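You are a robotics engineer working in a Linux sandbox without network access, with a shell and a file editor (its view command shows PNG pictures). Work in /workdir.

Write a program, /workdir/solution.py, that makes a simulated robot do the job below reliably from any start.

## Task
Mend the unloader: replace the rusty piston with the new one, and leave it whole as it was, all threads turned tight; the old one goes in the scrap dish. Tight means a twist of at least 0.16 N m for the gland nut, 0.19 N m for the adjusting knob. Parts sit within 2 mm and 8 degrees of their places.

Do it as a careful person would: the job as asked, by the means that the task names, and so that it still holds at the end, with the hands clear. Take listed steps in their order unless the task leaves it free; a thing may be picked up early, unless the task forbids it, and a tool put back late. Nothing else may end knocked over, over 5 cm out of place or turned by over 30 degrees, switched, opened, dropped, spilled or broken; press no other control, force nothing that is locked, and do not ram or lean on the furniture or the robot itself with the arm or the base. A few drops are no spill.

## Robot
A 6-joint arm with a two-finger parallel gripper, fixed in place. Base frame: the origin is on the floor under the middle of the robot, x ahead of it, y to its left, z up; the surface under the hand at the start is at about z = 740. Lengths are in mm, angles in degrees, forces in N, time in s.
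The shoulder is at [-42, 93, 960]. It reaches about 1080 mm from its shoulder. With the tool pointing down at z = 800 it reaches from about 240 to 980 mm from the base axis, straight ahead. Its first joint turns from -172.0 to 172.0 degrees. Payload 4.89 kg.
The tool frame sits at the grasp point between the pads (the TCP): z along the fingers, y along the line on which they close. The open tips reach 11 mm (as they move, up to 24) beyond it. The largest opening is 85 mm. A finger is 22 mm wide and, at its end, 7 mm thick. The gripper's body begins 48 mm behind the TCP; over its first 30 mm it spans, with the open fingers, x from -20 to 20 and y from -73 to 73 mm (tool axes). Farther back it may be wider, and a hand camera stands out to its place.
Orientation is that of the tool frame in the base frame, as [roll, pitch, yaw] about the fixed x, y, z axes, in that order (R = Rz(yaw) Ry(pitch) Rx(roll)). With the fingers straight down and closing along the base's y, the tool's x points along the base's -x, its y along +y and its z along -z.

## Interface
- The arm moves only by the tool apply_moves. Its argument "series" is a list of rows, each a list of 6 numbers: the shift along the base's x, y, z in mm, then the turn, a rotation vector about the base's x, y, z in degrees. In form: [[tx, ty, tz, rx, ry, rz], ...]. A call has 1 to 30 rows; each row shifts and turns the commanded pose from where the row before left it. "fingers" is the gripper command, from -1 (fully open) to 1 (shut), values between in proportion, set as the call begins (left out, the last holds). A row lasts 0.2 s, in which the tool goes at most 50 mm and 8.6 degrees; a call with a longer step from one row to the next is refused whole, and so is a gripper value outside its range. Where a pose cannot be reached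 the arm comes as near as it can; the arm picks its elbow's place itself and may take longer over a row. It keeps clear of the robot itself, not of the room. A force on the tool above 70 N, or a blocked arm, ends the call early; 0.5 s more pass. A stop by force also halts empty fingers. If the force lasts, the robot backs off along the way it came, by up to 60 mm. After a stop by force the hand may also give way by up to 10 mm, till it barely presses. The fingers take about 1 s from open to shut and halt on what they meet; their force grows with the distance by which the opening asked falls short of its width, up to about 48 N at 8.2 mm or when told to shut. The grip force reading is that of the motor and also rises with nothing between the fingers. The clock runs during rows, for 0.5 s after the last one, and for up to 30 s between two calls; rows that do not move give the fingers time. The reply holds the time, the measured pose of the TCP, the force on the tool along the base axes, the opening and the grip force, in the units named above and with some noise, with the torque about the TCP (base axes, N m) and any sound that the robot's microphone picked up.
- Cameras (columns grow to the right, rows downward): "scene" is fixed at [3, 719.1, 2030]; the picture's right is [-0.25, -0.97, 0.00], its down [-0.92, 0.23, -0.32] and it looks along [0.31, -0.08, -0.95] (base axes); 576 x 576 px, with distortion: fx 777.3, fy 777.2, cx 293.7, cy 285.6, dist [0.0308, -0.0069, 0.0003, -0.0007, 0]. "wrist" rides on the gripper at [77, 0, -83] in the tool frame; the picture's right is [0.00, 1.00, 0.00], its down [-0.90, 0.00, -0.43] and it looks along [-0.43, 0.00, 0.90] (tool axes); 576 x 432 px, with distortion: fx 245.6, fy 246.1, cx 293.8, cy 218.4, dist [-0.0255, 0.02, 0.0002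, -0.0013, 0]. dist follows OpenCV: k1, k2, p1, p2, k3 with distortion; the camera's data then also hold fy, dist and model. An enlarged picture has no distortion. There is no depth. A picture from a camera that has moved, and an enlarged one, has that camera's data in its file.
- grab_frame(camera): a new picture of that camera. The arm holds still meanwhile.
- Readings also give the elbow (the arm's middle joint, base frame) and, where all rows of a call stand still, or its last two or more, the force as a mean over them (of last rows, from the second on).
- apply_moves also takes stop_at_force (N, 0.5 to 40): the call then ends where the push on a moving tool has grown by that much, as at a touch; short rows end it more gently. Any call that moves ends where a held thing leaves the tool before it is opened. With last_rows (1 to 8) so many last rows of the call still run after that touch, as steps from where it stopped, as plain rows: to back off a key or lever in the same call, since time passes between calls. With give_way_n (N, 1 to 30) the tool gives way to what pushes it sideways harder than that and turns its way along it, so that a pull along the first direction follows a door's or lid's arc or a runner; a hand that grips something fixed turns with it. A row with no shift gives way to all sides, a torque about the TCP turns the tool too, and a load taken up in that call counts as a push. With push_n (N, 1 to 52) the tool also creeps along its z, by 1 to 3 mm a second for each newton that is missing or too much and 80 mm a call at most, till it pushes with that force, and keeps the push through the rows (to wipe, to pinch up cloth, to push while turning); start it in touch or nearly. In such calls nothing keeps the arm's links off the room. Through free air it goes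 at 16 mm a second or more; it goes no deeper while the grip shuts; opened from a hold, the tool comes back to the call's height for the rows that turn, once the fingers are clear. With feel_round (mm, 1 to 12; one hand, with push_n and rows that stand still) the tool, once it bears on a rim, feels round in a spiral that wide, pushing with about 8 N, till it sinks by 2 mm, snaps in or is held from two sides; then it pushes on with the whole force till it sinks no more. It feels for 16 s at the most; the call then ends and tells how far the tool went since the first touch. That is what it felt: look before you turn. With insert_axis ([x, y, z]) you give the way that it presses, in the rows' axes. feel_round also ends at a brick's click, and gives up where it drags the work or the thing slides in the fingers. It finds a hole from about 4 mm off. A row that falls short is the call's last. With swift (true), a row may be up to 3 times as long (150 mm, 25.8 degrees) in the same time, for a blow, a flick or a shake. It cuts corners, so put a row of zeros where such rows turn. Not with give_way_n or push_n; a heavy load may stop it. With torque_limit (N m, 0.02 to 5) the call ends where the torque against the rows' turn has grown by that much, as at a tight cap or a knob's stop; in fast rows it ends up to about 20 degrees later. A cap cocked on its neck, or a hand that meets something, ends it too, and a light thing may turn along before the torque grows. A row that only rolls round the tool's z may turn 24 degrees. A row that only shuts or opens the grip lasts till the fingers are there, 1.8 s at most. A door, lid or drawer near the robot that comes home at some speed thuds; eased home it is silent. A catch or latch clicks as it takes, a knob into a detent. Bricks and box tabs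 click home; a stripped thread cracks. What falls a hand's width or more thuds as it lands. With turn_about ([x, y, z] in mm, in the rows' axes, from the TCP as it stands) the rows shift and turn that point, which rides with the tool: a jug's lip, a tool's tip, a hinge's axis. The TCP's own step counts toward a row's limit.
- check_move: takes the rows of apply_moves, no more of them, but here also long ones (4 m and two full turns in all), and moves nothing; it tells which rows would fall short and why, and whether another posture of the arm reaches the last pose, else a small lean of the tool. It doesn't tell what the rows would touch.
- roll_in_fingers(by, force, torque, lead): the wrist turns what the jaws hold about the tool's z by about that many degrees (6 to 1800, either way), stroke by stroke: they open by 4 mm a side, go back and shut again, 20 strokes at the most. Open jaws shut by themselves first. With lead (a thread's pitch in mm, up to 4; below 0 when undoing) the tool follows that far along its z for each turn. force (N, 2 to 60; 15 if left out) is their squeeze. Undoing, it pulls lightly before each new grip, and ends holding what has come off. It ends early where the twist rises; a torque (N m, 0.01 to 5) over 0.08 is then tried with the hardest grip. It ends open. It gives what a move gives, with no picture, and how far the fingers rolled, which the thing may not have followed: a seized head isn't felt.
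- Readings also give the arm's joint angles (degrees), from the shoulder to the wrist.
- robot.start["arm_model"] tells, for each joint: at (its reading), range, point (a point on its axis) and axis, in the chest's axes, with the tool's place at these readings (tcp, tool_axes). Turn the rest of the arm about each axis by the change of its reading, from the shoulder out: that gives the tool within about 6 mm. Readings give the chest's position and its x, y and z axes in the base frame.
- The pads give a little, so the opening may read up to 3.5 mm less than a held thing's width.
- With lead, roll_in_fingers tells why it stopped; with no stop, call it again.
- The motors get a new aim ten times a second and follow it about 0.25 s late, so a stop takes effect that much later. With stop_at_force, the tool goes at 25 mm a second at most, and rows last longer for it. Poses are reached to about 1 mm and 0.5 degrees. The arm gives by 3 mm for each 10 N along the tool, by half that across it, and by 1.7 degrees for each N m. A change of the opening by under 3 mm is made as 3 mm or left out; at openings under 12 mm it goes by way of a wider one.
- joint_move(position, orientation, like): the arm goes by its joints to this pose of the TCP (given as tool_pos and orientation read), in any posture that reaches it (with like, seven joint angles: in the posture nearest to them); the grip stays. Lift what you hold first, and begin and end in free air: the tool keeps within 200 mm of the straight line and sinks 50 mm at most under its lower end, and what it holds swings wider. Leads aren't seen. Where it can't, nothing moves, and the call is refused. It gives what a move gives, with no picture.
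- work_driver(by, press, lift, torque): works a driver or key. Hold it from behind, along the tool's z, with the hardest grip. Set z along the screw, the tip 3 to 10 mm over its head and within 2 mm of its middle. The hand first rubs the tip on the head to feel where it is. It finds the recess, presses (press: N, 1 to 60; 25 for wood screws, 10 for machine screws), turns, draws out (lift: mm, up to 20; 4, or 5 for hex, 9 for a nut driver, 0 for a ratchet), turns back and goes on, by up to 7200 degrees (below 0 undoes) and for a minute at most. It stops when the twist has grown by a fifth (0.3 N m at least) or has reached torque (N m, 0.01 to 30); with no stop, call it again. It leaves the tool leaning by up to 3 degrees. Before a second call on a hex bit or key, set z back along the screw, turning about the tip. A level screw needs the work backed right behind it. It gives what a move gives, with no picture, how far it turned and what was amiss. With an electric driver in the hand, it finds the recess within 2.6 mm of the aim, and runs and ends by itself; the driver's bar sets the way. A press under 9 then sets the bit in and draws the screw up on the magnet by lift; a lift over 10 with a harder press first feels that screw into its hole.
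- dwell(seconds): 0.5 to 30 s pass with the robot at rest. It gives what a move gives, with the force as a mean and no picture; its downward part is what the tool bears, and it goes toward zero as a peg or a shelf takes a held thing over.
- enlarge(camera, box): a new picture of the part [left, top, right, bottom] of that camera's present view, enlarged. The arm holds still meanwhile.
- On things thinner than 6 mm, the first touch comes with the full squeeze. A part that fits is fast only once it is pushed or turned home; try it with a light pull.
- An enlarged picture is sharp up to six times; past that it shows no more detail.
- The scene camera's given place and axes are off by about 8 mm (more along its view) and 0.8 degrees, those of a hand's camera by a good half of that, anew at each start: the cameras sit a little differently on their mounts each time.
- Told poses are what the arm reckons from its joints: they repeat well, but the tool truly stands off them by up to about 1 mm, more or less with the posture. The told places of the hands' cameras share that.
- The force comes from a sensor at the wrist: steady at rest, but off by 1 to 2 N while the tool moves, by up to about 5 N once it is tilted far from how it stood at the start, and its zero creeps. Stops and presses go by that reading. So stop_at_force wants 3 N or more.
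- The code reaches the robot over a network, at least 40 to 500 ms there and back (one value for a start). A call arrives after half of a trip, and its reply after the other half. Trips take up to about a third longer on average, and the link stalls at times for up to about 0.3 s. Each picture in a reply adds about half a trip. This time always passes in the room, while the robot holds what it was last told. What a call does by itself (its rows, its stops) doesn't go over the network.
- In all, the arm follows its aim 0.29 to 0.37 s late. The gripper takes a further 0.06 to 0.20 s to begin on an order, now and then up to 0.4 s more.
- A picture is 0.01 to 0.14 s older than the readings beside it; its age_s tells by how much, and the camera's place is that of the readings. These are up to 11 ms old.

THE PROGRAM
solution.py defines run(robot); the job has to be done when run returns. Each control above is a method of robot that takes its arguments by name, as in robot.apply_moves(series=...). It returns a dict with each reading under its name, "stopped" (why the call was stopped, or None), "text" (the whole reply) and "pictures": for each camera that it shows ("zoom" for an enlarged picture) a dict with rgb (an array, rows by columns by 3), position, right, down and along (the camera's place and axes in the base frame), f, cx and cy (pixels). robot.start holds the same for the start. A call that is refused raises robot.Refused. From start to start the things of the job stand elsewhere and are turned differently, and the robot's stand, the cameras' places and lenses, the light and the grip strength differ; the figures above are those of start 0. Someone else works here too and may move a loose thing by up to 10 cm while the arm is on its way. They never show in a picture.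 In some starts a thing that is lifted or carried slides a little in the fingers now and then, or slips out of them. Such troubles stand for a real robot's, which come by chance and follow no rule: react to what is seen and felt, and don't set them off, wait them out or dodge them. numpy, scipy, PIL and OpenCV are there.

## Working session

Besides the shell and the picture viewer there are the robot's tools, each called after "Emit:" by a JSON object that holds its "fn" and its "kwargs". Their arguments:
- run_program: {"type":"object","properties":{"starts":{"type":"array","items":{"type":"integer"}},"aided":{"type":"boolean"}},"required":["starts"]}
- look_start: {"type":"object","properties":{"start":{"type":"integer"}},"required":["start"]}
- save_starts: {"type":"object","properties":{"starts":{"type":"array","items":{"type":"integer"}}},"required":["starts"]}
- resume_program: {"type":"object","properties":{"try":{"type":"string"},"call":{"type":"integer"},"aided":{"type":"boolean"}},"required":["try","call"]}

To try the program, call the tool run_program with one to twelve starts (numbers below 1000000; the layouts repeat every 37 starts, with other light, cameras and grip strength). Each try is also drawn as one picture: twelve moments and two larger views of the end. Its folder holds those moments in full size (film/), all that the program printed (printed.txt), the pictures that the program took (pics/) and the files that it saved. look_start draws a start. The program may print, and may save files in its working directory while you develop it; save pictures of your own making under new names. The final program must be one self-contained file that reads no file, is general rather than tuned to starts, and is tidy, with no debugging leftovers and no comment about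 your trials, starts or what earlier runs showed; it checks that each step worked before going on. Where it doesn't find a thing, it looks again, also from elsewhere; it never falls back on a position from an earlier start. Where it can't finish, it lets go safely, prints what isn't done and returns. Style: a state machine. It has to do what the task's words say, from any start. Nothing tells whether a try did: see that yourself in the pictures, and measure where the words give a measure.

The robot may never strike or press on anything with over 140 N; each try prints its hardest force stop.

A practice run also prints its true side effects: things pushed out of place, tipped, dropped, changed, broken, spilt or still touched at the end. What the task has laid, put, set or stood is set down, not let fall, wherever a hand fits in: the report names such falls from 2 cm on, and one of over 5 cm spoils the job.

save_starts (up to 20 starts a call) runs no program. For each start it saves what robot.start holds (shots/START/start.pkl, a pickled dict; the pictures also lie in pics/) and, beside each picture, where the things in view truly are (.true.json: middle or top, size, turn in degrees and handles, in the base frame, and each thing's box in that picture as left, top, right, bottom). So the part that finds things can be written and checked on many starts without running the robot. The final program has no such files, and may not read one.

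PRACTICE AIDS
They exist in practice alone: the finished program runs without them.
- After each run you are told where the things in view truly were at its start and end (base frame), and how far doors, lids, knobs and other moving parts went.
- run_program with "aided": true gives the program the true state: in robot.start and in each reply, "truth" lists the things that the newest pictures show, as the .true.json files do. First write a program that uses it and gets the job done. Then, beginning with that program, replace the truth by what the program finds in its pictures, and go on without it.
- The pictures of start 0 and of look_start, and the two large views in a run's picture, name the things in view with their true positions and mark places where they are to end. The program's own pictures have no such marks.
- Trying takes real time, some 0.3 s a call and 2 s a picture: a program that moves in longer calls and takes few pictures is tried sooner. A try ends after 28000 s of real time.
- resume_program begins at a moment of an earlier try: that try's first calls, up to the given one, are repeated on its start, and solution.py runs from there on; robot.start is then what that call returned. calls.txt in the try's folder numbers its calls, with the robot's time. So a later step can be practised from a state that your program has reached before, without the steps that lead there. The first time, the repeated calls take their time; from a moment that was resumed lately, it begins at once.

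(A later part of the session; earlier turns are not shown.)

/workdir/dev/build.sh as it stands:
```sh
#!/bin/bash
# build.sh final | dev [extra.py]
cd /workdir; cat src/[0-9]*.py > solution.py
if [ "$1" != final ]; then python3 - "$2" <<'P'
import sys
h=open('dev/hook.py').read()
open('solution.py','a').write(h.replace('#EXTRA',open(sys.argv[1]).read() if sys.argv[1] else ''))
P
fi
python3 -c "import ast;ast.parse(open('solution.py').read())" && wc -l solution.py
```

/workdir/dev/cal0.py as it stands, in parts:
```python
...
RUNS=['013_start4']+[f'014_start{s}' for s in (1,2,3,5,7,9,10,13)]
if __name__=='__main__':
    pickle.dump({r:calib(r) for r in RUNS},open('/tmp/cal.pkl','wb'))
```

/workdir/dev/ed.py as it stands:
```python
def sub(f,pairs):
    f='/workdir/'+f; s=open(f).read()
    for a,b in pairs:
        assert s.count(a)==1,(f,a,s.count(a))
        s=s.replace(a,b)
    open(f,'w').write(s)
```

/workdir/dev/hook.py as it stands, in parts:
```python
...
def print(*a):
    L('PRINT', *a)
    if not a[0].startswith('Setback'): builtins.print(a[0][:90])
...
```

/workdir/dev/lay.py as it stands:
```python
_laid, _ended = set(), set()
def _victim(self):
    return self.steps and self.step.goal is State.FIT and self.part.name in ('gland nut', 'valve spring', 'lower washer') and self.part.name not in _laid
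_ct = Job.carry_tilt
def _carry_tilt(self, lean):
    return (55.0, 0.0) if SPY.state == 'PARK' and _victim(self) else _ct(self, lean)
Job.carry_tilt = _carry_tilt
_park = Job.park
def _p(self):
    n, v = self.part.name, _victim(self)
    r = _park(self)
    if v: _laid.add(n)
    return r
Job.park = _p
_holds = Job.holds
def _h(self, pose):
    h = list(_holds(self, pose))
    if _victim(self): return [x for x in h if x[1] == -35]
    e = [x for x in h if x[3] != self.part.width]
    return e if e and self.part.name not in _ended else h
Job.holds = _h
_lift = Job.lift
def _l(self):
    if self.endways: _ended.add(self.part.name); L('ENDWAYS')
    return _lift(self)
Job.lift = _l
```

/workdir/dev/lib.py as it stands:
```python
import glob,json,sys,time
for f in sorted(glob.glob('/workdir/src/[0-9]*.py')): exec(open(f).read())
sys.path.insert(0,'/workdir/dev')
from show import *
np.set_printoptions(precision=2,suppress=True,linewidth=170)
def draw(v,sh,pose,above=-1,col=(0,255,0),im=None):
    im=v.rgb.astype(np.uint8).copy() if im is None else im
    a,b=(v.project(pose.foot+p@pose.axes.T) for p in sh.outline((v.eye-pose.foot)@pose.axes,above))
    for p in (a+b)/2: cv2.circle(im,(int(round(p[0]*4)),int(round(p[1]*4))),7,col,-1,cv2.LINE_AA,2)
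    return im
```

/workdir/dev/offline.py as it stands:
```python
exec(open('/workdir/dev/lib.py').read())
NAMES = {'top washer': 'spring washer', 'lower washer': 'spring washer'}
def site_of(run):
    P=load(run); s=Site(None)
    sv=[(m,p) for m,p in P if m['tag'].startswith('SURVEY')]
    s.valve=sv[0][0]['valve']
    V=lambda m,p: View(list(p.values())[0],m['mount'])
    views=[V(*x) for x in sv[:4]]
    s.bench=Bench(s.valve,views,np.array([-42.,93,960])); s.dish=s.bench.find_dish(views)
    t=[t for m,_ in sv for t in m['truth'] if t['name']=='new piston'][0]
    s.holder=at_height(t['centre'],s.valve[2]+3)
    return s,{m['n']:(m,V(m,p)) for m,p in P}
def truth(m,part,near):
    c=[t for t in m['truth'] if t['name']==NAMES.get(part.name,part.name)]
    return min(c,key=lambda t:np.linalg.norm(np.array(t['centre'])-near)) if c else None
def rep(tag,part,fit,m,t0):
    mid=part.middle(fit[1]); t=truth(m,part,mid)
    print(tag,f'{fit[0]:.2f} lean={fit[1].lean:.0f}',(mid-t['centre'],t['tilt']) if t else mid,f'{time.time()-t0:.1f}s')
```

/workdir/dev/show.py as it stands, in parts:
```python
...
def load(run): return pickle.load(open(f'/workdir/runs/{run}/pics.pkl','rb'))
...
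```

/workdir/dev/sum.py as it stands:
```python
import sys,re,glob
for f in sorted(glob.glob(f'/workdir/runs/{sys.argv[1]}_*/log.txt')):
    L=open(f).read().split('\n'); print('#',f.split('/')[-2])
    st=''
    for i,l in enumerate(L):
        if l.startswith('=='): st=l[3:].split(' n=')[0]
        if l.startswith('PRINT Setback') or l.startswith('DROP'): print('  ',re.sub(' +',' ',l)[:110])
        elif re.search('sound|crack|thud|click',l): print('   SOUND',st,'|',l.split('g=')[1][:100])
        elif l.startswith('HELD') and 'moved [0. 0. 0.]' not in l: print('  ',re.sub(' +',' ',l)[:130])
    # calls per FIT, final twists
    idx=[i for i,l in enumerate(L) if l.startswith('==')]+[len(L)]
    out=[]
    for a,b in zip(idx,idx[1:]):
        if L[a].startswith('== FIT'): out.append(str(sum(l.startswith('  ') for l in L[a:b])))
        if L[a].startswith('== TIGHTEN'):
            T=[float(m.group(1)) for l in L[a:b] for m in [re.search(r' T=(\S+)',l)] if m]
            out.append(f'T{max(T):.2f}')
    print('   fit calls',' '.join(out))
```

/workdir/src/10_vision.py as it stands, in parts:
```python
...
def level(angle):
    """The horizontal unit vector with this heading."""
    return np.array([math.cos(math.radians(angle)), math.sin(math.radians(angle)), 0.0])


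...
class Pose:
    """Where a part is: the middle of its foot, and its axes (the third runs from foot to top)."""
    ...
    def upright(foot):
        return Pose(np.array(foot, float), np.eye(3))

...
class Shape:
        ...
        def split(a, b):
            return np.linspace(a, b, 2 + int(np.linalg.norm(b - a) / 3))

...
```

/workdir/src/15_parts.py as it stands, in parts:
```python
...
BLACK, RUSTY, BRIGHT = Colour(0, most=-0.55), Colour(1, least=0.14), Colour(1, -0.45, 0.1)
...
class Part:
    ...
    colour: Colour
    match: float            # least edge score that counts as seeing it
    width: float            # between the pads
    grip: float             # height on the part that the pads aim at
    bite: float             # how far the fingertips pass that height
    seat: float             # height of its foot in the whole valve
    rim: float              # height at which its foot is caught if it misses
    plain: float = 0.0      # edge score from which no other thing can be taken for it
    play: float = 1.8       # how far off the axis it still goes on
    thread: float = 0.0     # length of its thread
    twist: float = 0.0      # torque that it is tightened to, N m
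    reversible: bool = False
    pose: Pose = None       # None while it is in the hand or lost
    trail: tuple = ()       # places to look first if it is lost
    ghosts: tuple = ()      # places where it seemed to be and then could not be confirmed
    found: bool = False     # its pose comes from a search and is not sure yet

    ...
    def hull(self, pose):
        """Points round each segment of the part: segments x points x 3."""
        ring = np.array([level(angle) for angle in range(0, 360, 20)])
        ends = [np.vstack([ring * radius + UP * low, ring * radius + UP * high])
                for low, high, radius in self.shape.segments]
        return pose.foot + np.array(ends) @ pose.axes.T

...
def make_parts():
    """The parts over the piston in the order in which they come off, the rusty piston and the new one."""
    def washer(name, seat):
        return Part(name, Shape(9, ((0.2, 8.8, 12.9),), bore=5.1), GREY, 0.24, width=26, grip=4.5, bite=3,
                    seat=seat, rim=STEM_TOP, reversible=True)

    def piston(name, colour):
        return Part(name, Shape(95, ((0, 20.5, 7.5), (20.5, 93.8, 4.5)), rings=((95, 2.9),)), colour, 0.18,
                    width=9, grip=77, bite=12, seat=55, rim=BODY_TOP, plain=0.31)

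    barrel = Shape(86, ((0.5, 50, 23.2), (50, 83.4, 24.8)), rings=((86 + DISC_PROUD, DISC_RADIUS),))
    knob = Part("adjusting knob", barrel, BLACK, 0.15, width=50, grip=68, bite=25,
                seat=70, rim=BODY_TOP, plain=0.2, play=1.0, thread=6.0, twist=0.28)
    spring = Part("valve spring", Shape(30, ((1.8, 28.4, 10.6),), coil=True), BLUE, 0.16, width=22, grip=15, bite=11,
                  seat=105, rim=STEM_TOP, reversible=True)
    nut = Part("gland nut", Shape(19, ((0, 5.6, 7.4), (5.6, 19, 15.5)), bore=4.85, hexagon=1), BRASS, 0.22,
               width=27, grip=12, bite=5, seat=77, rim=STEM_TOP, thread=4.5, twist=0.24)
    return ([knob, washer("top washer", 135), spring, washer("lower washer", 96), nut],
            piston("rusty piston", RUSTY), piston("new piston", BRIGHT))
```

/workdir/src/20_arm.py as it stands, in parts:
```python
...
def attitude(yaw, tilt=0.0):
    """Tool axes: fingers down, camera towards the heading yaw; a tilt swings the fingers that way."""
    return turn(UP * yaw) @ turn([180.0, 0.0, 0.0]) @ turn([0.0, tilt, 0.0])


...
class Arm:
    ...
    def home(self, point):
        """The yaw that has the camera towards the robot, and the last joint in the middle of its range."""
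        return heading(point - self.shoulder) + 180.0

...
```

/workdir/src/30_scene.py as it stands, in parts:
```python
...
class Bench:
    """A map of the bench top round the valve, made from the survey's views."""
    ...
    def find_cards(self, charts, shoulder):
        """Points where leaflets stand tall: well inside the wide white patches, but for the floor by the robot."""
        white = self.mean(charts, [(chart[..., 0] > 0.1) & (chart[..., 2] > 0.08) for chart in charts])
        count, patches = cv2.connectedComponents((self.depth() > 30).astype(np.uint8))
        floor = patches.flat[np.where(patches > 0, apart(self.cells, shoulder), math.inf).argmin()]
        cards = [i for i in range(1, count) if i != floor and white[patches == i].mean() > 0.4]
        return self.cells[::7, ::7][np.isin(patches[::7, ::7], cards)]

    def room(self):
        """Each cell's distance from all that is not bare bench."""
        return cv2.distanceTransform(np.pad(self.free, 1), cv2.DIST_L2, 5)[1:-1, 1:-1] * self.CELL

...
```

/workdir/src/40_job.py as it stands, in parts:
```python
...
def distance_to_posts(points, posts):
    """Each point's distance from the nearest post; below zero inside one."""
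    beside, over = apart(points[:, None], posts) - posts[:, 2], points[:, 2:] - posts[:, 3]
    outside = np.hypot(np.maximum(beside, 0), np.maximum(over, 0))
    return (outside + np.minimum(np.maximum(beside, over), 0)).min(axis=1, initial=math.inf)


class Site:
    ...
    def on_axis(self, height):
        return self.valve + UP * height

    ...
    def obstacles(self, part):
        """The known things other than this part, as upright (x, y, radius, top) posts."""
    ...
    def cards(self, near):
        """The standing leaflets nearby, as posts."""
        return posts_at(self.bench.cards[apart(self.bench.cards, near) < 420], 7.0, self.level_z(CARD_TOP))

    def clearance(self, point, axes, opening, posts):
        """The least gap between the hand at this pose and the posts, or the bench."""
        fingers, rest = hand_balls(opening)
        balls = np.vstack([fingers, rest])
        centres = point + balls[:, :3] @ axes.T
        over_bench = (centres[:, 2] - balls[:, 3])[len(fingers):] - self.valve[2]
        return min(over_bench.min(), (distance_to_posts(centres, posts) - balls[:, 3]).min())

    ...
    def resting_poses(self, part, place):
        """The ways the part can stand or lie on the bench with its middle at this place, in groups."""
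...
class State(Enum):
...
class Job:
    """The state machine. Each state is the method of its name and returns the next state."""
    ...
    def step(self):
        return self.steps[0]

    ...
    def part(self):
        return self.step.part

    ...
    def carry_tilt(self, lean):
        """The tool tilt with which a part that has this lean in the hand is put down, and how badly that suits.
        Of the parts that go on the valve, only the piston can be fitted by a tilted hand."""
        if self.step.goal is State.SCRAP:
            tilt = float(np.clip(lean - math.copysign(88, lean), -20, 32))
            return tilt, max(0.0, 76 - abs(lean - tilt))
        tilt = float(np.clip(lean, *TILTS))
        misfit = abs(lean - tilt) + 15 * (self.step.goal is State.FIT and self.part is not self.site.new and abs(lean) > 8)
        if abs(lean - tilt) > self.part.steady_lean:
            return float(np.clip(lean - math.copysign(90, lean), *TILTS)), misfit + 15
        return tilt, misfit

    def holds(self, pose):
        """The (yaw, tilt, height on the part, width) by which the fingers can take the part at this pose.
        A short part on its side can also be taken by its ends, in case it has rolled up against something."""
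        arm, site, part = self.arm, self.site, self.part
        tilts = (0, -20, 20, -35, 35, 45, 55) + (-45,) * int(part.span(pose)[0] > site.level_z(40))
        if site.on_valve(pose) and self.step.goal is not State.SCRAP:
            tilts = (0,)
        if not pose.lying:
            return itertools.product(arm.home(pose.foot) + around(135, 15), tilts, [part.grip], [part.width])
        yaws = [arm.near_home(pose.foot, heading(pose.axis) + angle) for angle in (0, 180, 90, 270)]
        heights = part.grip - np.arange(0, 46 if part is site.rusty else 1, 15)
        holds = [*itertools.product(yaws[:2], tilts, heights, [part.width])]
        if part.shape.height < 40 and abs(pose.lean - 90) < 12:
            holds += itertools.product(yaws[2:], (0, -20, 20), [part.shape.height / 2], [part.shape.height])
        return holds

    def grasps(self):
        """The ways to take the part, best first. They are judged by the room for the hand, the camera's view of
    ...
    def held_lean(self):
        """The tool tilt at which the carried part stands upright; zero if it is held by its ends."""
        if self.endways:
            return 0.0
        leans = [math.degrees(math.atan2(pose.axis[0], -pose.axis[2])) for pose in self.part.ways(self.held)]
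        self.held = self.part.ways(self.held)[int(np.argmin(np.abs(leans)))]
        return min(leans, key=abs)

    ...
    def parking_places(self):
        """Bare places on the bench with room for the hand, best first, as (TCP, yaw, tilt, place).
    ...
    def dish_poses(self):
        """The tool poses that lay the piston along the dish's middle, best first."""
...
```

```bash
cd /workdir; cat > /tmp/e6.py <<'E'
exec(open('dev/ed.py').read())
sub('src/40_job.py',[
("""        misfit = abs(lean - tilt) + 15 * (self.step.goal is State.FIT and self.part is not self.site.new and abs(lean) > 8)
""","""        upright_only = self.step.goal is State.FIT and self.part is not self.site.new
        misfit = abs(lean - tilt) + 15 * (upright_only and abs(lean) > 8)
"""),
])
E
python3 /tmp/e6.py; cat > dev/plan.py <<'E'
exec(open('/workdir/dev/offline.py').read())
import pickle
class Fake:
    Refused=Exception
    def __init__(s,k): s.start=pickle.load(open(f'/workdir/shots/{k}/start.pkl','rb'))
    def check_move(s,**k): return {}
def job_of(k,run):
    j=Job(Fake(k)); s0,V=site_of(run); s=j.site
    s.valve,s.dish,s.holder=s0.valve,s0.dish,s0.holder
    s.bench=Bench(s.valve,[v for m,v in V.values() if m['tag'].startswith('SURVEY')][:4],j.arm.shoulder)
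    for p in s.stack+[s.rusty]: p.pose=Pose.upright(s.on_axis(p.seat))
    s.new.pose=Pose.upright(s.holder)
    return j
def take(j,g):
    j.grasp=g; ax=attitude(g.yaw,g.tilt); p=j.part.pose
    j.held=Pose(ax.T@(p.foot-g.point),ax.T@p.axes); j.part.pose=None
def latest():
    seen={}
    for f in sorted(glob.glob('/workdir/runs/02[2-9]*/pics.pkl')):
        r=f.split('/')[-2]; seen[int(r.split('start')[1])]=r
    return sorted(seen.items())[:20]
if __name__=='__main__':
  tiles=[]
  for k,r in latest():
    j=job_of(k,r); s=j.site; b=s.bench; out=[]; t0=time.time()
    img=np.dstack([b.free*60,b.free*120,b.free*60]).astype(np.uint8)
    px=lambda p:(int((p[0]-s.valve[0])/2+220),int((p[1]-s.valve[1])/2+220))
    for c in b.cards: cv2.circle(img,px(c),2,(255,255,255),-1)
    while j.steps:
        g=j.grasps()[0]; part=j.part
        cl=s.clearance(g.point,attitude(g.yaw,g.tilt),g.opening,np.vstack([s.obstacles(part),s.cards(g.point)]))
        o=f'{g.yaw-j.arm.home(g.point):.0f}/{g.tilt:.0f}/{cl:.0f}'
        take(j,g)
        if j.step.goal is State.PARK:
            pt,yaw,tilt,place=j.parking_places()[0]; part.pose=Pose.upright(place)
            cv2.circle(img,px(place),int(part.shape.radius/2),(0,200,255),-1)
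        elif j.step.goal is State.SCRAP:
            pt,yaw,tilt=j.dish_poses()[0]
            o+=f'>{yaw-j.arm.home(pt):.0f}/{tilt:.0f}/{s.clearance(pt,attitude(yaw,tilt),25,np.vstack([s.obstacles(part),s.cards(pt)])):.0f}'
        else: part.pose=Pose.upright(s.on_axis(part.seat))
        out.append(o); j.steps.pop(0)
    print(k,' '.join(out),f'{time.time()-t0:.0f}s')
    cv2.putText(img,str(k),(5,30),0,1,(0,0,255),2)
    tiles.append(cv2.resize(img,(300,300),interpolation=cv2.INTER_AREA))
  cv2.imwrite('/tmp/plan.png',np.vstack([np.hstack(tiles[i:i+5]) for i in range(0,len(tiles),5)]))
E
python3 dev/plan.py
```

```text
0 0/0/20 0/0/13 0/0/10 0/0/8 0/0/4 0/-45/36>30/32/15 0/0/47 -15/0/9 0/0/30 0/0/20 -30/0/8 0/0/67 10s
1 0/0/20 0/0/13 0/0/10 0/0/8 0/0/4 0/-45/36>42/32/15 0/0/47 0/0/7 0/0/40 0/0/20 0/0/25 0/0/38 10s
2 0/0/20 0/0/13 0/0/10 0/0/8 0/0/4 0/-45/36>-31/32/10 0/0/45 0/0/21 0/0/17 0/0/31 0/0/29 0/0/46 8s
3 0/0/20 0/0/13 0/0/10 0/0/8 0/0/4 0/-45/36>39/32/15 0/0/17 -30/0/7 0/0/25 15/0/11 0/0/19 0/0/47 10s
4 0/0/20 0/0/13 0/0/10 0/0/8 0/0/4 0/-45/36>39/32/15 0/0/47 0/0/15 0/0/21 0/0/46 0/0/25 0/0/48 8s
5 0/0/20 0/0/13 0/0/10 0/0/8 0/0/4 0/-45/36>86/32/15 0/0/35 0/0/26 30/0/7 0/0/22 0/0/14 0/0/50 9s
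6 0/0/20 0/0/13 0/0/10 0/0/8 0/0/4 0/-45/36>43/32/15 0/0/47 0/0/38 0/0/38 0/0/4 0/0/20 0/0/46 7s
7 0/0/20 0/0/13 0/0/10 0/0/8 0/0/4 0/-45/36>14/32/15 0/0/40 0/0/13 -45/0/6 0/0/4 0/0/18 0/0/64 9s
8 0/0/20 0/0/13 0/0/10 0/0/8 0/0/4 0/-45/36>50/32/15 0/0/47 0/0/42 0/0/44 0/0/26 15/0/13 0/0/46 8s
9 0/0/20 0/0/13 0/0/10 0/0/8 0/0/4 0/-45/36>-152/32/10 0/0/46 0/0/32 0/0/44 0/0/47 0/0/37 0/0/67 8s
10 0/0/20 0/0/13 0/0/10 0/0/8 0/0/4 0/-45/36>45/32/13 0/0/47 0/0/41 0/0/34 0/0/40 0/0/19 0/0/53 10s
11 0/0/20 0/0/13 0/0/10 0/0/8 0/0/4 0/-45/36>15/32/15 0/0/47 0/0/19 0/0/15 0/0/22 0/0/20 0/0/45 9s
12 0/0/20 0/0/13 0/0/10 0/0/8 0/0/4 0/-45/36>-37/32/15 0/0/47 -30/0/7 0/0/44 0/0/22 0/0/17 0/0/47 8s
13 0/0/20 0/0/13 0/0/10 0/0/8 0/0/4 0/-45/36>62/32/15 0/0/47 0/0/20 0/0/34 0/0/47 0/0/36 0/0/54 8s
14 0/0/20 0/0/13 0/0/10 0/0/8 0/0/4 0/-45/36>37/32/15 0/0/47 0/0/21 0/0/32 0/0/17 0/0/25 0/0/45 8s
15 0/0/20 0/0/13 0/0/10 0/0/8 0/0/4 0/-45/36>4/32/15 0/0/41 0/0/29 0/0/24 0/0/15 0/0/22 0/0/39 8s
16 0/0/20 0/0/13 0/0/10 0/0/8 0/0/4 0/-45/36>13/32/15 0/0/47 0/0/40 0/0/24 30/0/10 0/0/21 0/0/52 9s
17 0/0/20 0/0/13 0/0/10 0/0/8 0/0/4 0/-45/36>78/32/15 0/0/47 0/0/50 -30/0/8 0/0/18 0/0/21 0/0/47 9s
18 0/0/20 0/0/13 0/0/10 0/0/8 0/0/4 0/-45/36>7/32/15 0/0/47 0/0/7 0/0/32 0/0/16 0/0/32 0/0/39 7s
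19 0/0/20 0/0/13 0/0/10 0/0/8 0/0/4 0/-45/36>128/32/15 0/0/46 0/0/48 0/0/40 0/0/24 0/0/29 0/0/45 7s
```

View /tmp/plan.png

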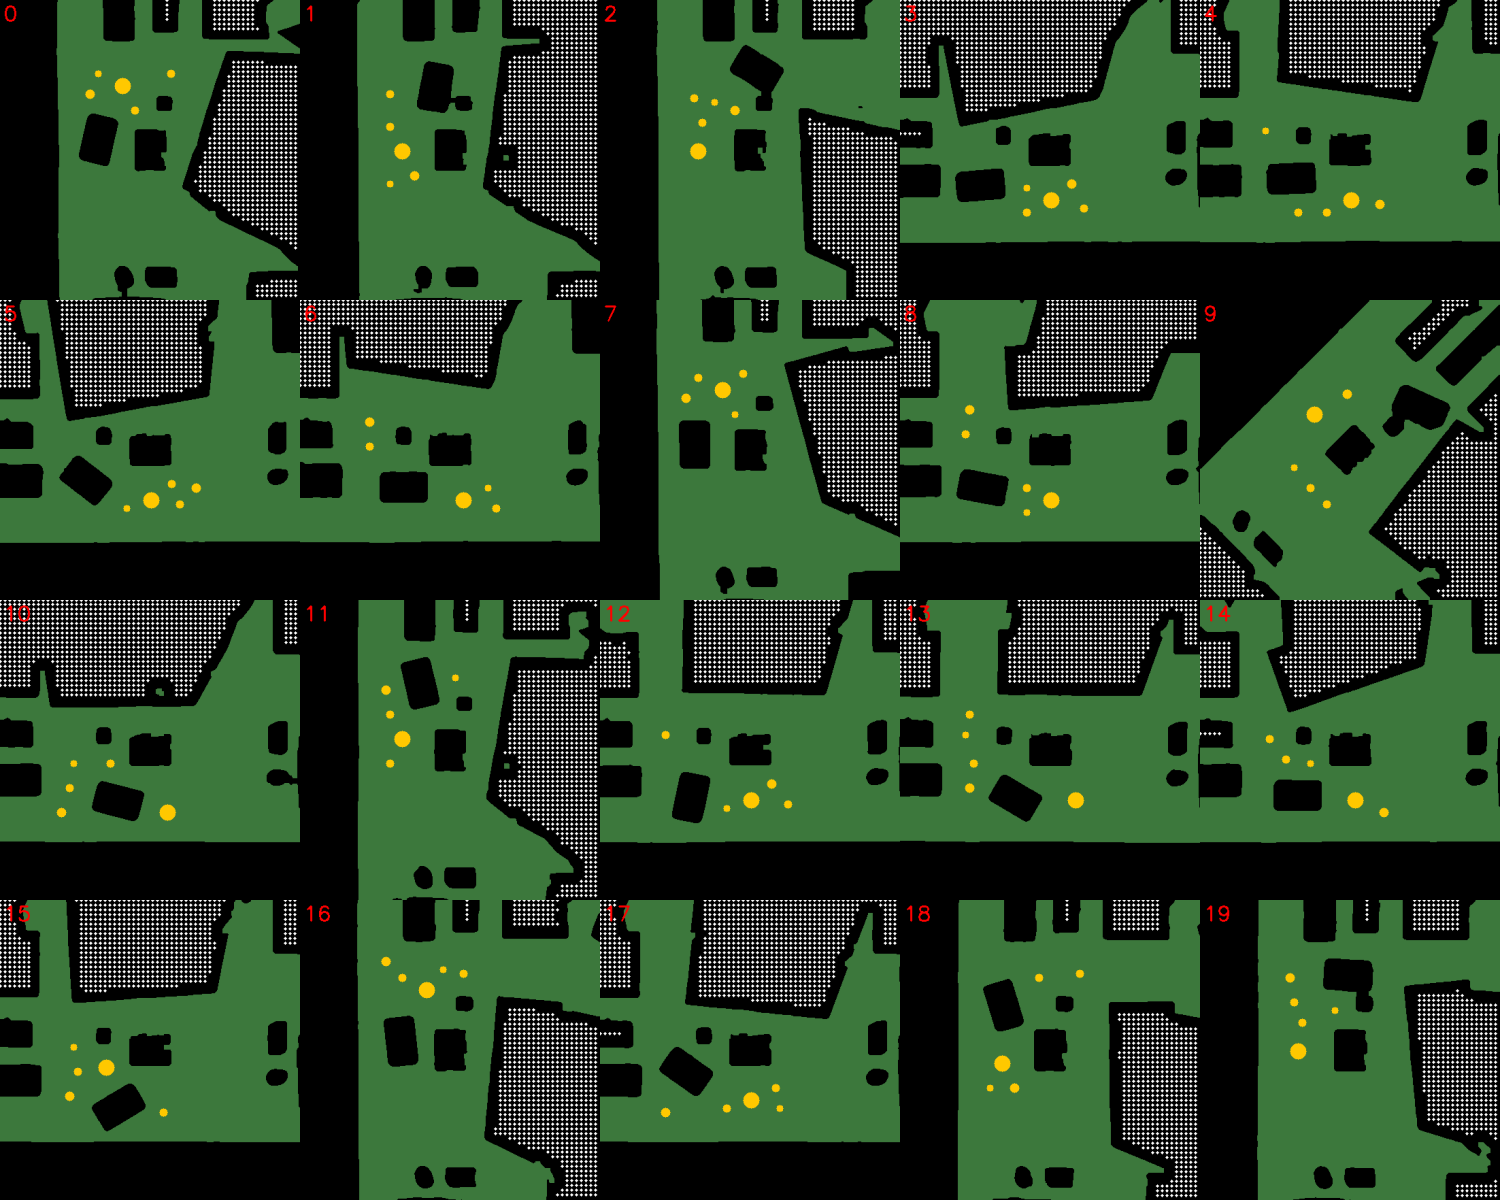

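```bash
cd /workdir; sed -i 's/white\[patches == i\].mean() > 0.4\]/white[patches == i].mean() > 0.55]/' src/30_scene.py; cat > /tmp/mc.py <<'E'
__name__='x'
exec(open('/workdir/dev/plan.py').read())
import collections
rng=np.random.default_rng(1); C=collections.defaultdict(collections.Counter)
for k,r in latest():
    j=job_of(k,r); s=j.site; b=s.bench
    while j.step.goal is State.PARK:
        part=j.part; take(j,j.grasps()[0]); part.pose=Pose.upright(j.parking_places()[0][3]); j.steps.pop(0)
    s.rusty.pose=None; j.steps.pop(0); room=b.room()
    for step in list(j.steps):
        j.steps=[step]; part=step.part; home=part.pose
        for lying in (0,0,1,1):
            for _ in range(200):
                p=home.foot+level(rng.uniform(0,360))*rng.uniform(30,100); p[2]=b.z
                G=s.resting_poses(part,p); pose=G[-1][rng.integers(len(G[-1]))] if lying else G[0][0]
                H=part.hull(pose).reshape(-1,3); ij=np.round((H[:,:2]-s.valve[:2])/2+220).astype(int)
                if room[ij[:,1],ij[:,0]].min()>3 and distance_to_posts(H,s.obstacles(part)).min()>3: break
            else: continue
            part.pose=pose; g=j.grasps()[0]
            cl=s.clearance(g.point,attitude(g.yaw,g.tilt),g.opening,np.vstack([s.obstacles(part),s.cards(g.point)]))
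            take(j,g); mis=j.carry_tilt(j.held_lean())[1]
            C[part.name,lying]['end' if g.width!=part.width else g.tilt]+=1
            if cl<0: C[part.name,lying]['hit']+=1; print(k,part.name,lying,p-s.valve,f'yaw {g.yaw-j.arm.home(p):.0f} tilt {g.tilt} cl {cl:.1f}')
        part.pose=Pose.upright(s.on_axis(part.seat))
for k,v in C.items(): print(k,dict(v))
E
time python3 /tmp/mc.py
```

```text
0 new piston 1 [ 18.12 -79.98   0.  ] yaw 127 tilt 0 cl -13.5
0 new piston 1 [ -57.52 -126.01    0.  ] yaw 129 tilt -35 cl -3.1
1 new piston 1 [ 68.24 -86.3    0.  ] yaw -51 tilt -20 cl -13.3
1 new piston 1 [  2.34 -77.59   0.  ] yaw -39 tilt -35 cl -4.7
2 adjusting knob 1 [-92.12  43.92   0.  ] yaw 32 tilt 45 cl -8.7
3 new piston 1 [-157.37  -19.46    0.  ] yaw -94 tilt -35 cl -9.4
3 top washer 1 [ 14.43 195.07   0.  ] yaw 43 tilt 55 cl -1.7
4 new piston 1 [-165.37  -70.79    0.  ] yaw -158 tilt -20 cl -2.9
4 lower washer 1 [-135.24  154.86    0.  ] yaw 140 tilt -35 cl -1.4
4 lower washer 1 [-173.13  148.58    0.  ] yaw 3 tilt -35 cl -4.4
4 top washer 0 [-24.55 178.37   0.  ] yaw -15 tilt 0 cl -1.3
4 top washer 1 [-103.86  152.83    0.  ] yaw 52 tilt -20 cl -2.0
4 adjusting knob 1 [ 77.07 130.09   0.  ] yaw -66 tilt 45 cl -0.3
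5 new piston 1 [-178.25   -7.09    0.  ] yaw 65 tilt 45 cl -8.2
5 new piston 1 [-98.52 -30.12   0.  ] yaw -3 tilt -35 cl -10.1
5 lower washer 1 [ 8.1  79.26  0.  ] yaw -100 tilt 0 cl -10.0
6 new piston 1 [-194.63   30.09    0.  ] yaw -13 tilt -35 cl -3.3
7 gland nut 1 [-106.11 -133.66    0.  ] yaw 137 tilt 55 cl -2.6
7 lower washer 0 [ -52.6  -206.73    0.  ] yaw 75 tilt 0 cl -1.5
7 valve spring 1 [-132.91 -117.47    0.  ] yaw -1 tilt 35 cl -1.0
7 valve spring 1 [-71.59 -91.57   0.  ] yaw 14 tilt 35 cl -1.2
8 new piston 1 [-84.62   5.29   0.  ] yaw 125 tilt 0 cl -13.5
8 new piston 1 [-166.2    -4.29    0.  ] yaw 124 tilt -35 cl -8.7
8 gland nut 1 [-177.26  -72.7     0.  ] yaw -40 tilt -35 cl -4.4
9 new piston 1 [ 125.2  -103.17    0.  ] yaw -161 tilt -20 cl -14.0
10 gland nut 1 [-198.89  164.88    0.  ] yaw -99 tilt -20 cl -2.0
10 top washer 1 [-90.33  75.78   0.  ] yaw -60 tilt -20 cl -0.7
10 adjusting knob 1 [ 21.16 196.59   0.  ] yaw -15 tilt -35 cl -2.2
11 new piston 1 [ -34.44 -155.16    0.  ] yaw -119 tilt 0 cl -2.4
12 valve spring 1 [-105.31  142.36    0.  ] yaw -10 tilt -35 cl -3.9
14 new piston 1 [-209.45  -80.57    0.  ] yaw 158 tilt 20 cl -1.6
14 valve spring 1 [-95.16  67.67   0.  ] yaw 94 tilt -35 cl -0.7
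15 new piston 1 [-123.66   -4.78    0.  ] yaw -138 tilt 55 cl -6.2
15 new piston 1 [-124.87   -9.99    0.  ] yaw -121 tilt 55 cl -12.6
15 lower washer 1 [ -7.56 123.85   0.  ] yaw 90 tilt -20 cl -2.7
15 valve spring 1 [-205.42   18.05    0.  ] yaw 128 tilt -35 cl -1.7
17 new piston 1 [-138.71  -77.64    0.  ] yaw 82 tilt 35 cl -14.4
17 new piston 1 [-164.63  -53.18    0.  ] yaw -20 tilt -35 cl -5.5
17 lower washer 1 [26.07 76.05  0.  ] yaw 150 tilt 20 cl -5.7
18 lower washer 1 [ -30.89 -196.48    0.  ] yaw -36 tilt -35 cl -0.6
19 new piston 1 [  -1.   -115.64    0.  ] yaw -9 tilt -20 cl -2.1
19 top washer 1 [-77.6  -14.06   0.  ] yaw 80 tilt 20 cl -3.7
('new piston', 0) {0: 39, -20: 1}
('new piston', 1) {0: 8, 'hit': 19, -35: 15, -20: 8, 20: 4, 45: 1, 35: 2, 55: 2}
('gland nut', 0) {0: 40}
('gland nut', 1) {35: 4, -35: 17, 'end': 7, 55: 8, 'hit': 3, 0: 1, -20: 3}
('lower washer', 0) {0: 40, 'hit': 1}
('lower washer', 1) {-35: 27, 55: 9, 'end': 2, 'hit': 6, -20: 1, 20: 1}
('valve spring', 0) {0: 40}
('valve spring', 1) {-35: 24, 55: 8, -20: 1, 20: 1, 'end': 1, 35: 3, 'hit': 5, 0: 1, 45: 1}
('top washer', 0) {0: 40, 'hit': 1}
('top washer', 1) {'end': 5, 0: 1, -35: 18, 55: 13, 'hit': 4, -20: 2, 35: 1}
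('adjusting knob', 0) {0: 40}
('adjusting knob', 1) {-35: 20, 45: 3, 'hit': 3, 35: 1, 55: 11, 0: 1, 20: 3, -20: 1}
real	3m55.033s
user	3m47.654s
sys	0m8.069s
```

```bash
cd /workdir; cat > /tmp/e7.py <<'E'
exec(open('dev/ed.py').read())
sub('src/15_parts.py',[
("    play: float = 1.8 ","    slack: float = 0.0      # how much lower it may be gripped when it lies on its side\n    play: float = 1.8 "),
("    def piston(name, colour):","    def piston(name, colour, slack):"),
("plain=0.31)","plain=0.31, slack=slack)"),
("""piston("rusty piston", RUSTY), piston("new piston", BRIGHT))""","""piston("rusty piston", RUSTY, 45), piston("new piston", BRIGHT, 30))"""),
])
sub('src/40_job.py',[
("np.arange(0, 46 if part is site.rusty else 1, 15)","np.arange(0, part.slack + 1, 15)"),
])
E
python3 /tmp/e7.py; cat dev/lay.py > dev/lay2.py; sed -i 's/    e = \[x for x in h if x\[3\] != self.part.width\]/    e = [x for x in h if x[3] != self.part.width]/' dev/lay2.py; bash dev/build.sh dev dev/lay.py
```

```text
1814 solution.py
```

Emit:
{"fn": "run_program", "kwargs": {"starts": [7,13], "aided": true}}

```text
start 7: the program ran to its end; ended at 1907 s after 742 calls; force stops 0; side effects: none; picture: runs/031_start7/film.png
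truly, at the start (base frame, mm): new piston middle [495.0, 645.0, 790.0], turned -90.0 degrees; adjusting knob middle [455.0, 780.0, 853.0], turned -90.0 degrees; scrap top [294.0, 760.0, 744.0], turned -90.0 degrees; quick coupler middle [389.0, 301.0, 775.0], turned -90.0 degrees; quick coupler middle [389.0, 347.0, 775.0], turned -90.0 degrees; spray bar middle [522.0, 245.0, 777.0], turned -90.0 degrees; jet strainer middle [341.0, 301.0, 756.0], turned -90.0 degrees; swivel castor middle [389.0, 436.0, 790.0], turned -90.0 degrees; jet strainer middle [341.0, 347.0, 756.0], turned -90.0 degrees; height spacer middle [389.0, 393.0, 764.0], turned -90.0 degrees; yellow nozzle middle [341.0, 393.0, 757.0], turned -90.0 degrees; broom leaflet middle [704.0, 245.0, 873.0], turned -90.0 degrees; green nozzle middle [341.0, 439.0, 757.0], turned -90.0 degrees
truly, at the end (base frame, mm): adjusting knob middle [455.0, 780.0, 853.0], turned 46.0 degrees; rusty piston middle [294.0, 765.0, 750.0], turned -167.0 degrees; scrap top [294.0, 760.0, 744.0], turned -90.0 degrees; swivel castor middle [389.0, 436.0, 790.0], turned -90.0 degrees; green nozzle middle [341.0, 439.0, 757.0], turned -90.0 degrees; yellow nozzle middle [341.0, 393.0, 757.0], turned -90.0 degrees; scrap dish middle [294.0, 760.0, 752.0], turned -90.0 degrees; height spacer middle [389.0, 393.0, 764.0], turned -90.0 degrees; jet strainer middle [341.0, 347.0, 756.0], turned -90.0 degrees; quick coupler middle [389.0, 347.0, 775.0], turned -90.0 degrees
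The unloader is mended.

start 13: the program ran to its end; ended at 1658 s after 709 calls; force stops 0; side effects: none; picture: runs/031_start13/film.png
truly, at the start (base frame, mm): new piston middle [545.0, -545.0, 790.0], turned 180.0 degrees; adjusting knob middle [680.0, -505.0, 853.0], turned 180.0 degrees; scrap top [579.0, -365.0, 744.0], turned -150.0 degrees; broom leaflet middle [145.0, -754.0, 873.0], turned 180.0 degrees; spray bar middle [145.0, -572.0, 777.0], turned -180.0 degrees; quick coupler middle [201.0, -439.0, 775.0], turned 180.0 degrees; quick coupler middle [247.0, -439.0, 775.0], turned -180.0 degrees; jet strainer middle [201.0, -391.0, 756.0], turned 180.0 degrees; swivel castor middle [336.0, -439.0, 790.0], turned -180.0 degrees; height spacer middle [293.0, -439.0, 764.0], turned -180.0 degrees; jet strainer middle [247.0, -391.0, 756.0], turned 180.0 degrees; yellow nozzle middle [293.0, -391.0, 757.0], turned -180.0 degrees; green nozzle middle [339.0, -391.0, 757.0], turned -180.0 degrees
truly, at the end (base frame, mm): adjusting knob middle [680.0, -505.0, 853.0], turned 76.0 degrees; rusty piston middle [579.0, -367.0, 750.0], turned -57.0 degrees; scrap top [579.0, -365.0, 744.0], turned -150.0 degrees; scrap dish middle [579.0, -365.0, 752.0], turned -150.0 degrees; swivel castor middle [336.0, -439.0, 790.0], turned -180.0 degrees; green nozzle middle [339.0, -391.0, 757.0], turned -180.0 degrees; yellow nozzle middle [293.0, -391.0, 757.0], turned -180.0 degrees; height spacer middle [293.0, -439.0, 764.0], turned -180.0 degrees; quick coupler middle [247.0, -439.0, 775.0], turned -180.0 degrees; jet strainer middle [247.0, -391.0, 756.0], turned 180.0 degrees
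truly, parts that move: service kit box right front ear turns from 90 (shut) to 0 (open) degrees: -0 at the start, -0 to -0 on the way, -0 at the end; service kit box right side turns from 90 (shut) to 0 (open) degrees: 0 at the start, 0 to 0 on the way, 0 at the end
The unloader is mended.
```

```bash
cd /workdir; python3 dev/sum.py 031; for r in 031_start7 031_start13; do grep -A400 "== PICK fit the gland nut" runs/$r/log.txt | grep -E "^(== (PICK|PARK|FIT)|PLAN|ENDW|PRINT)" | sed 's/ n=.*//; s/PLAN .*yaw-home=/   /; s/ (.*//' | tr '\n' ' ' | sed 's/== /\n/g; s/ fit the//g' | awk '{printf "%s; ", $0}' | tr -s ' '; echo; done; grep -l "leant" runs/03*/log.txt runs/02[2-9]*/log.txt
```

```text
# 031_start13
   HELD 292 gland nut moved [0. 0. 6.2] mid=[ 431.5 -321.9 790.9] lean=90 err=[0.5 0.1 4.9] tilt=90
   HELD 334 gland nut moved [-9.4 -0.5 -8.1] mid=[ 411.3 -321.5 775.9] lean=12 err=[-4.7 -0.5 -7.1] tilt=0
   HELD 417 lower washer moved [0. 0. 3.6] mid=[ 444.2 -309.2 788. ] lean=90 err=[ 0.2 -0.2 3. ] tilt=90
   HELD 438 lower washer moved [ 0. 0. -3.1] mid=[ 443.9 -392.3 782.2] lean=90 err=[-0.1 -0.3 0.2] tilt=90
   HELD 459 lower washer moved [0. 0. 3.6] mid=[ 420.1 -333.2 788.5] lean=0 err=[ 0.1 -0.2 2.5] tilt=180
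   HELD 508 valve spring moved [0. 0. 3.6] mid=[ 431.2 -560.8 792. ] lean=90 err=[0.2 0.2 2. ] tilt=90
   HELD 550 valve spring moved [ 0. 0. -24.3] mid=[ 430.9 -560.8 768.2] lean=0 err=[ -0.1 -0.8 -24.8] tilt=0
   PRINT Setback in PARK: the valve spring did not come down on the bench.
   fit calls 12 7 T0.28 11 11 11 8 T0.29
# 031_start7
   PRINT Setback in PICK: the gland nut is not where it was.
   HELD 336 gland nut moved [ 0. 0. -3.1] mid=[242.9 628.6 783.3] lean=90 err=[-1.1 0.6 -1.7] tilt=89
   HELD 378 gland nut moved [0. 0. 7.6] mid=[254.5 460.8 792.7] lean=1 err=[0.5 0.8 6.7] tilt=2
   HELD 553 valve spring moved [0. 0. 3.3] mid=[267.3 532.1 790.9] lean=90 err=[-0.7 0.1 0.9] tilt=90
   HELD 595 valve spring moved [0. 0. 5.] mid=[266.4 532.2 791.8] lean=0 err=[0.4 0.2 2.8] tilt=4
   fit calls 12 7 T0.30 11 11 11 7 T0.33
; PICK gland nut -76 tilt=-35.0 PRINT Setback in PICK: the gland nut is not where it was. ; PICK gland nut -106 tilt=-35.0 ; PARK gland nut -134 tilt=55.0 ; PICK gland nut -45 tilt=20.0 ENDWAYS ; PARK gland nut -45 tilt=0.0 ; PICK gland nut 48 tilt=-35.0 ; PARK gland nut 0 tilt=55.0 ; PICK gland nut 60 tilt=0.0 ; FIT gland nut 0 tilt=-0.1 ; PICK lower washer -136 tilt=-35.0 ; PARK lower washer 0 tilt=55.0 ; PICK lower washer 90 tilt=0.0 ENDWAYS ; PARK lower washer 0 tilt=0.0 ; PICK lower washer 92 tilt=-35.0 ; PARK lower washer 0 tilt=55.0 ; PICK lower washer 0 tilt=0.0 ; FIT lower washer 0 tilt=0.0 ; PICK valve spring -30 tilt=-35.0 ; PARK valve spring 0 tilt=55.0 ; PICK valve spring 90 tilt=0.0 ENDWAYS ; PARK valve spring 0 tilt=0.0 ; PICK valve spring 90 tilt=-35.0 ; PARK valve spring 0 tilt=54.8 ; PICK valve spring 0 tilt=0.0 ; FIT valve spring 0 tilt=0.2 ; PICK top washer 0 tilt=0.0 ; FIT top washer 0 tilt=-0.1 ; PICK adjusting knob 0 tilt=0.0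 ; FIT adjusting knob 0 tilt=-0.1 PRINT The unloader is mended. ; 
; PICK gland nut 46 tilt=-35.0 ; PARK gland nut 0 tilt=55.0 ; PICK gland nut -89 tilt=0.0 ENDWAYS ; PARK gland nut 0 tilt=0.0 ; PICK gland nut -91 tilt=-35.0 ; PARK gland nut 44 tilt=54.6 ; PICK gland nut 0 tilt=0.0 ; FIT gland nut 0 tilt=-0.3 ; PICK lower washer -61 tilt=-35.0 ; PARK lower washer 0 tilt=55.0 ; PICK lower washer 90 tilt=0.0 ENDWAYS ; PARK lower washer 0 tilt=0.0 ; PICK lower washer -91 tilt=-35.0 ; PARK lower washer 0 tilt=54.9 ; PICK lower washer 15 tilt=0.0 ; FIT lower washer 0 tilt=0.0 ; PICK valve spring -30 tilt=-35.0 ; PARK valve spring 44 tilt=55.0 ; PICK valve spring -46 tilt=0.0 ENDWAYS ; PARK valve spring 0 tilt=0.0 ; PICK valve spring 89 tilt=55.0 ; PARK valve spring -46 tilt=-35.0 PRINT Setback in PARK: the valve spring did not come down on the bench. ; PARK valve spring 0 tilt=-35.0 ; PICK valve spring 0 tilt=0.0 ; FIT valve spring 0 tilt=-0.1 ; PICK top washer 0 tilt=0.0 ; FIT top washer 0 tilt=-0.2 ; PICK adjusting knob 0 tilt=0.0 ; FIT adjusting knob 0 tilt=0.1 ; 
runs/030_start13/log.txt
runs/023_start8/log.txt
runs/025_start7/log.txt
runs/028_start18/log.txt
```

```bash
cd /workdir; bash dev/build.sh dev
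```

```text
1788 solution.py
```

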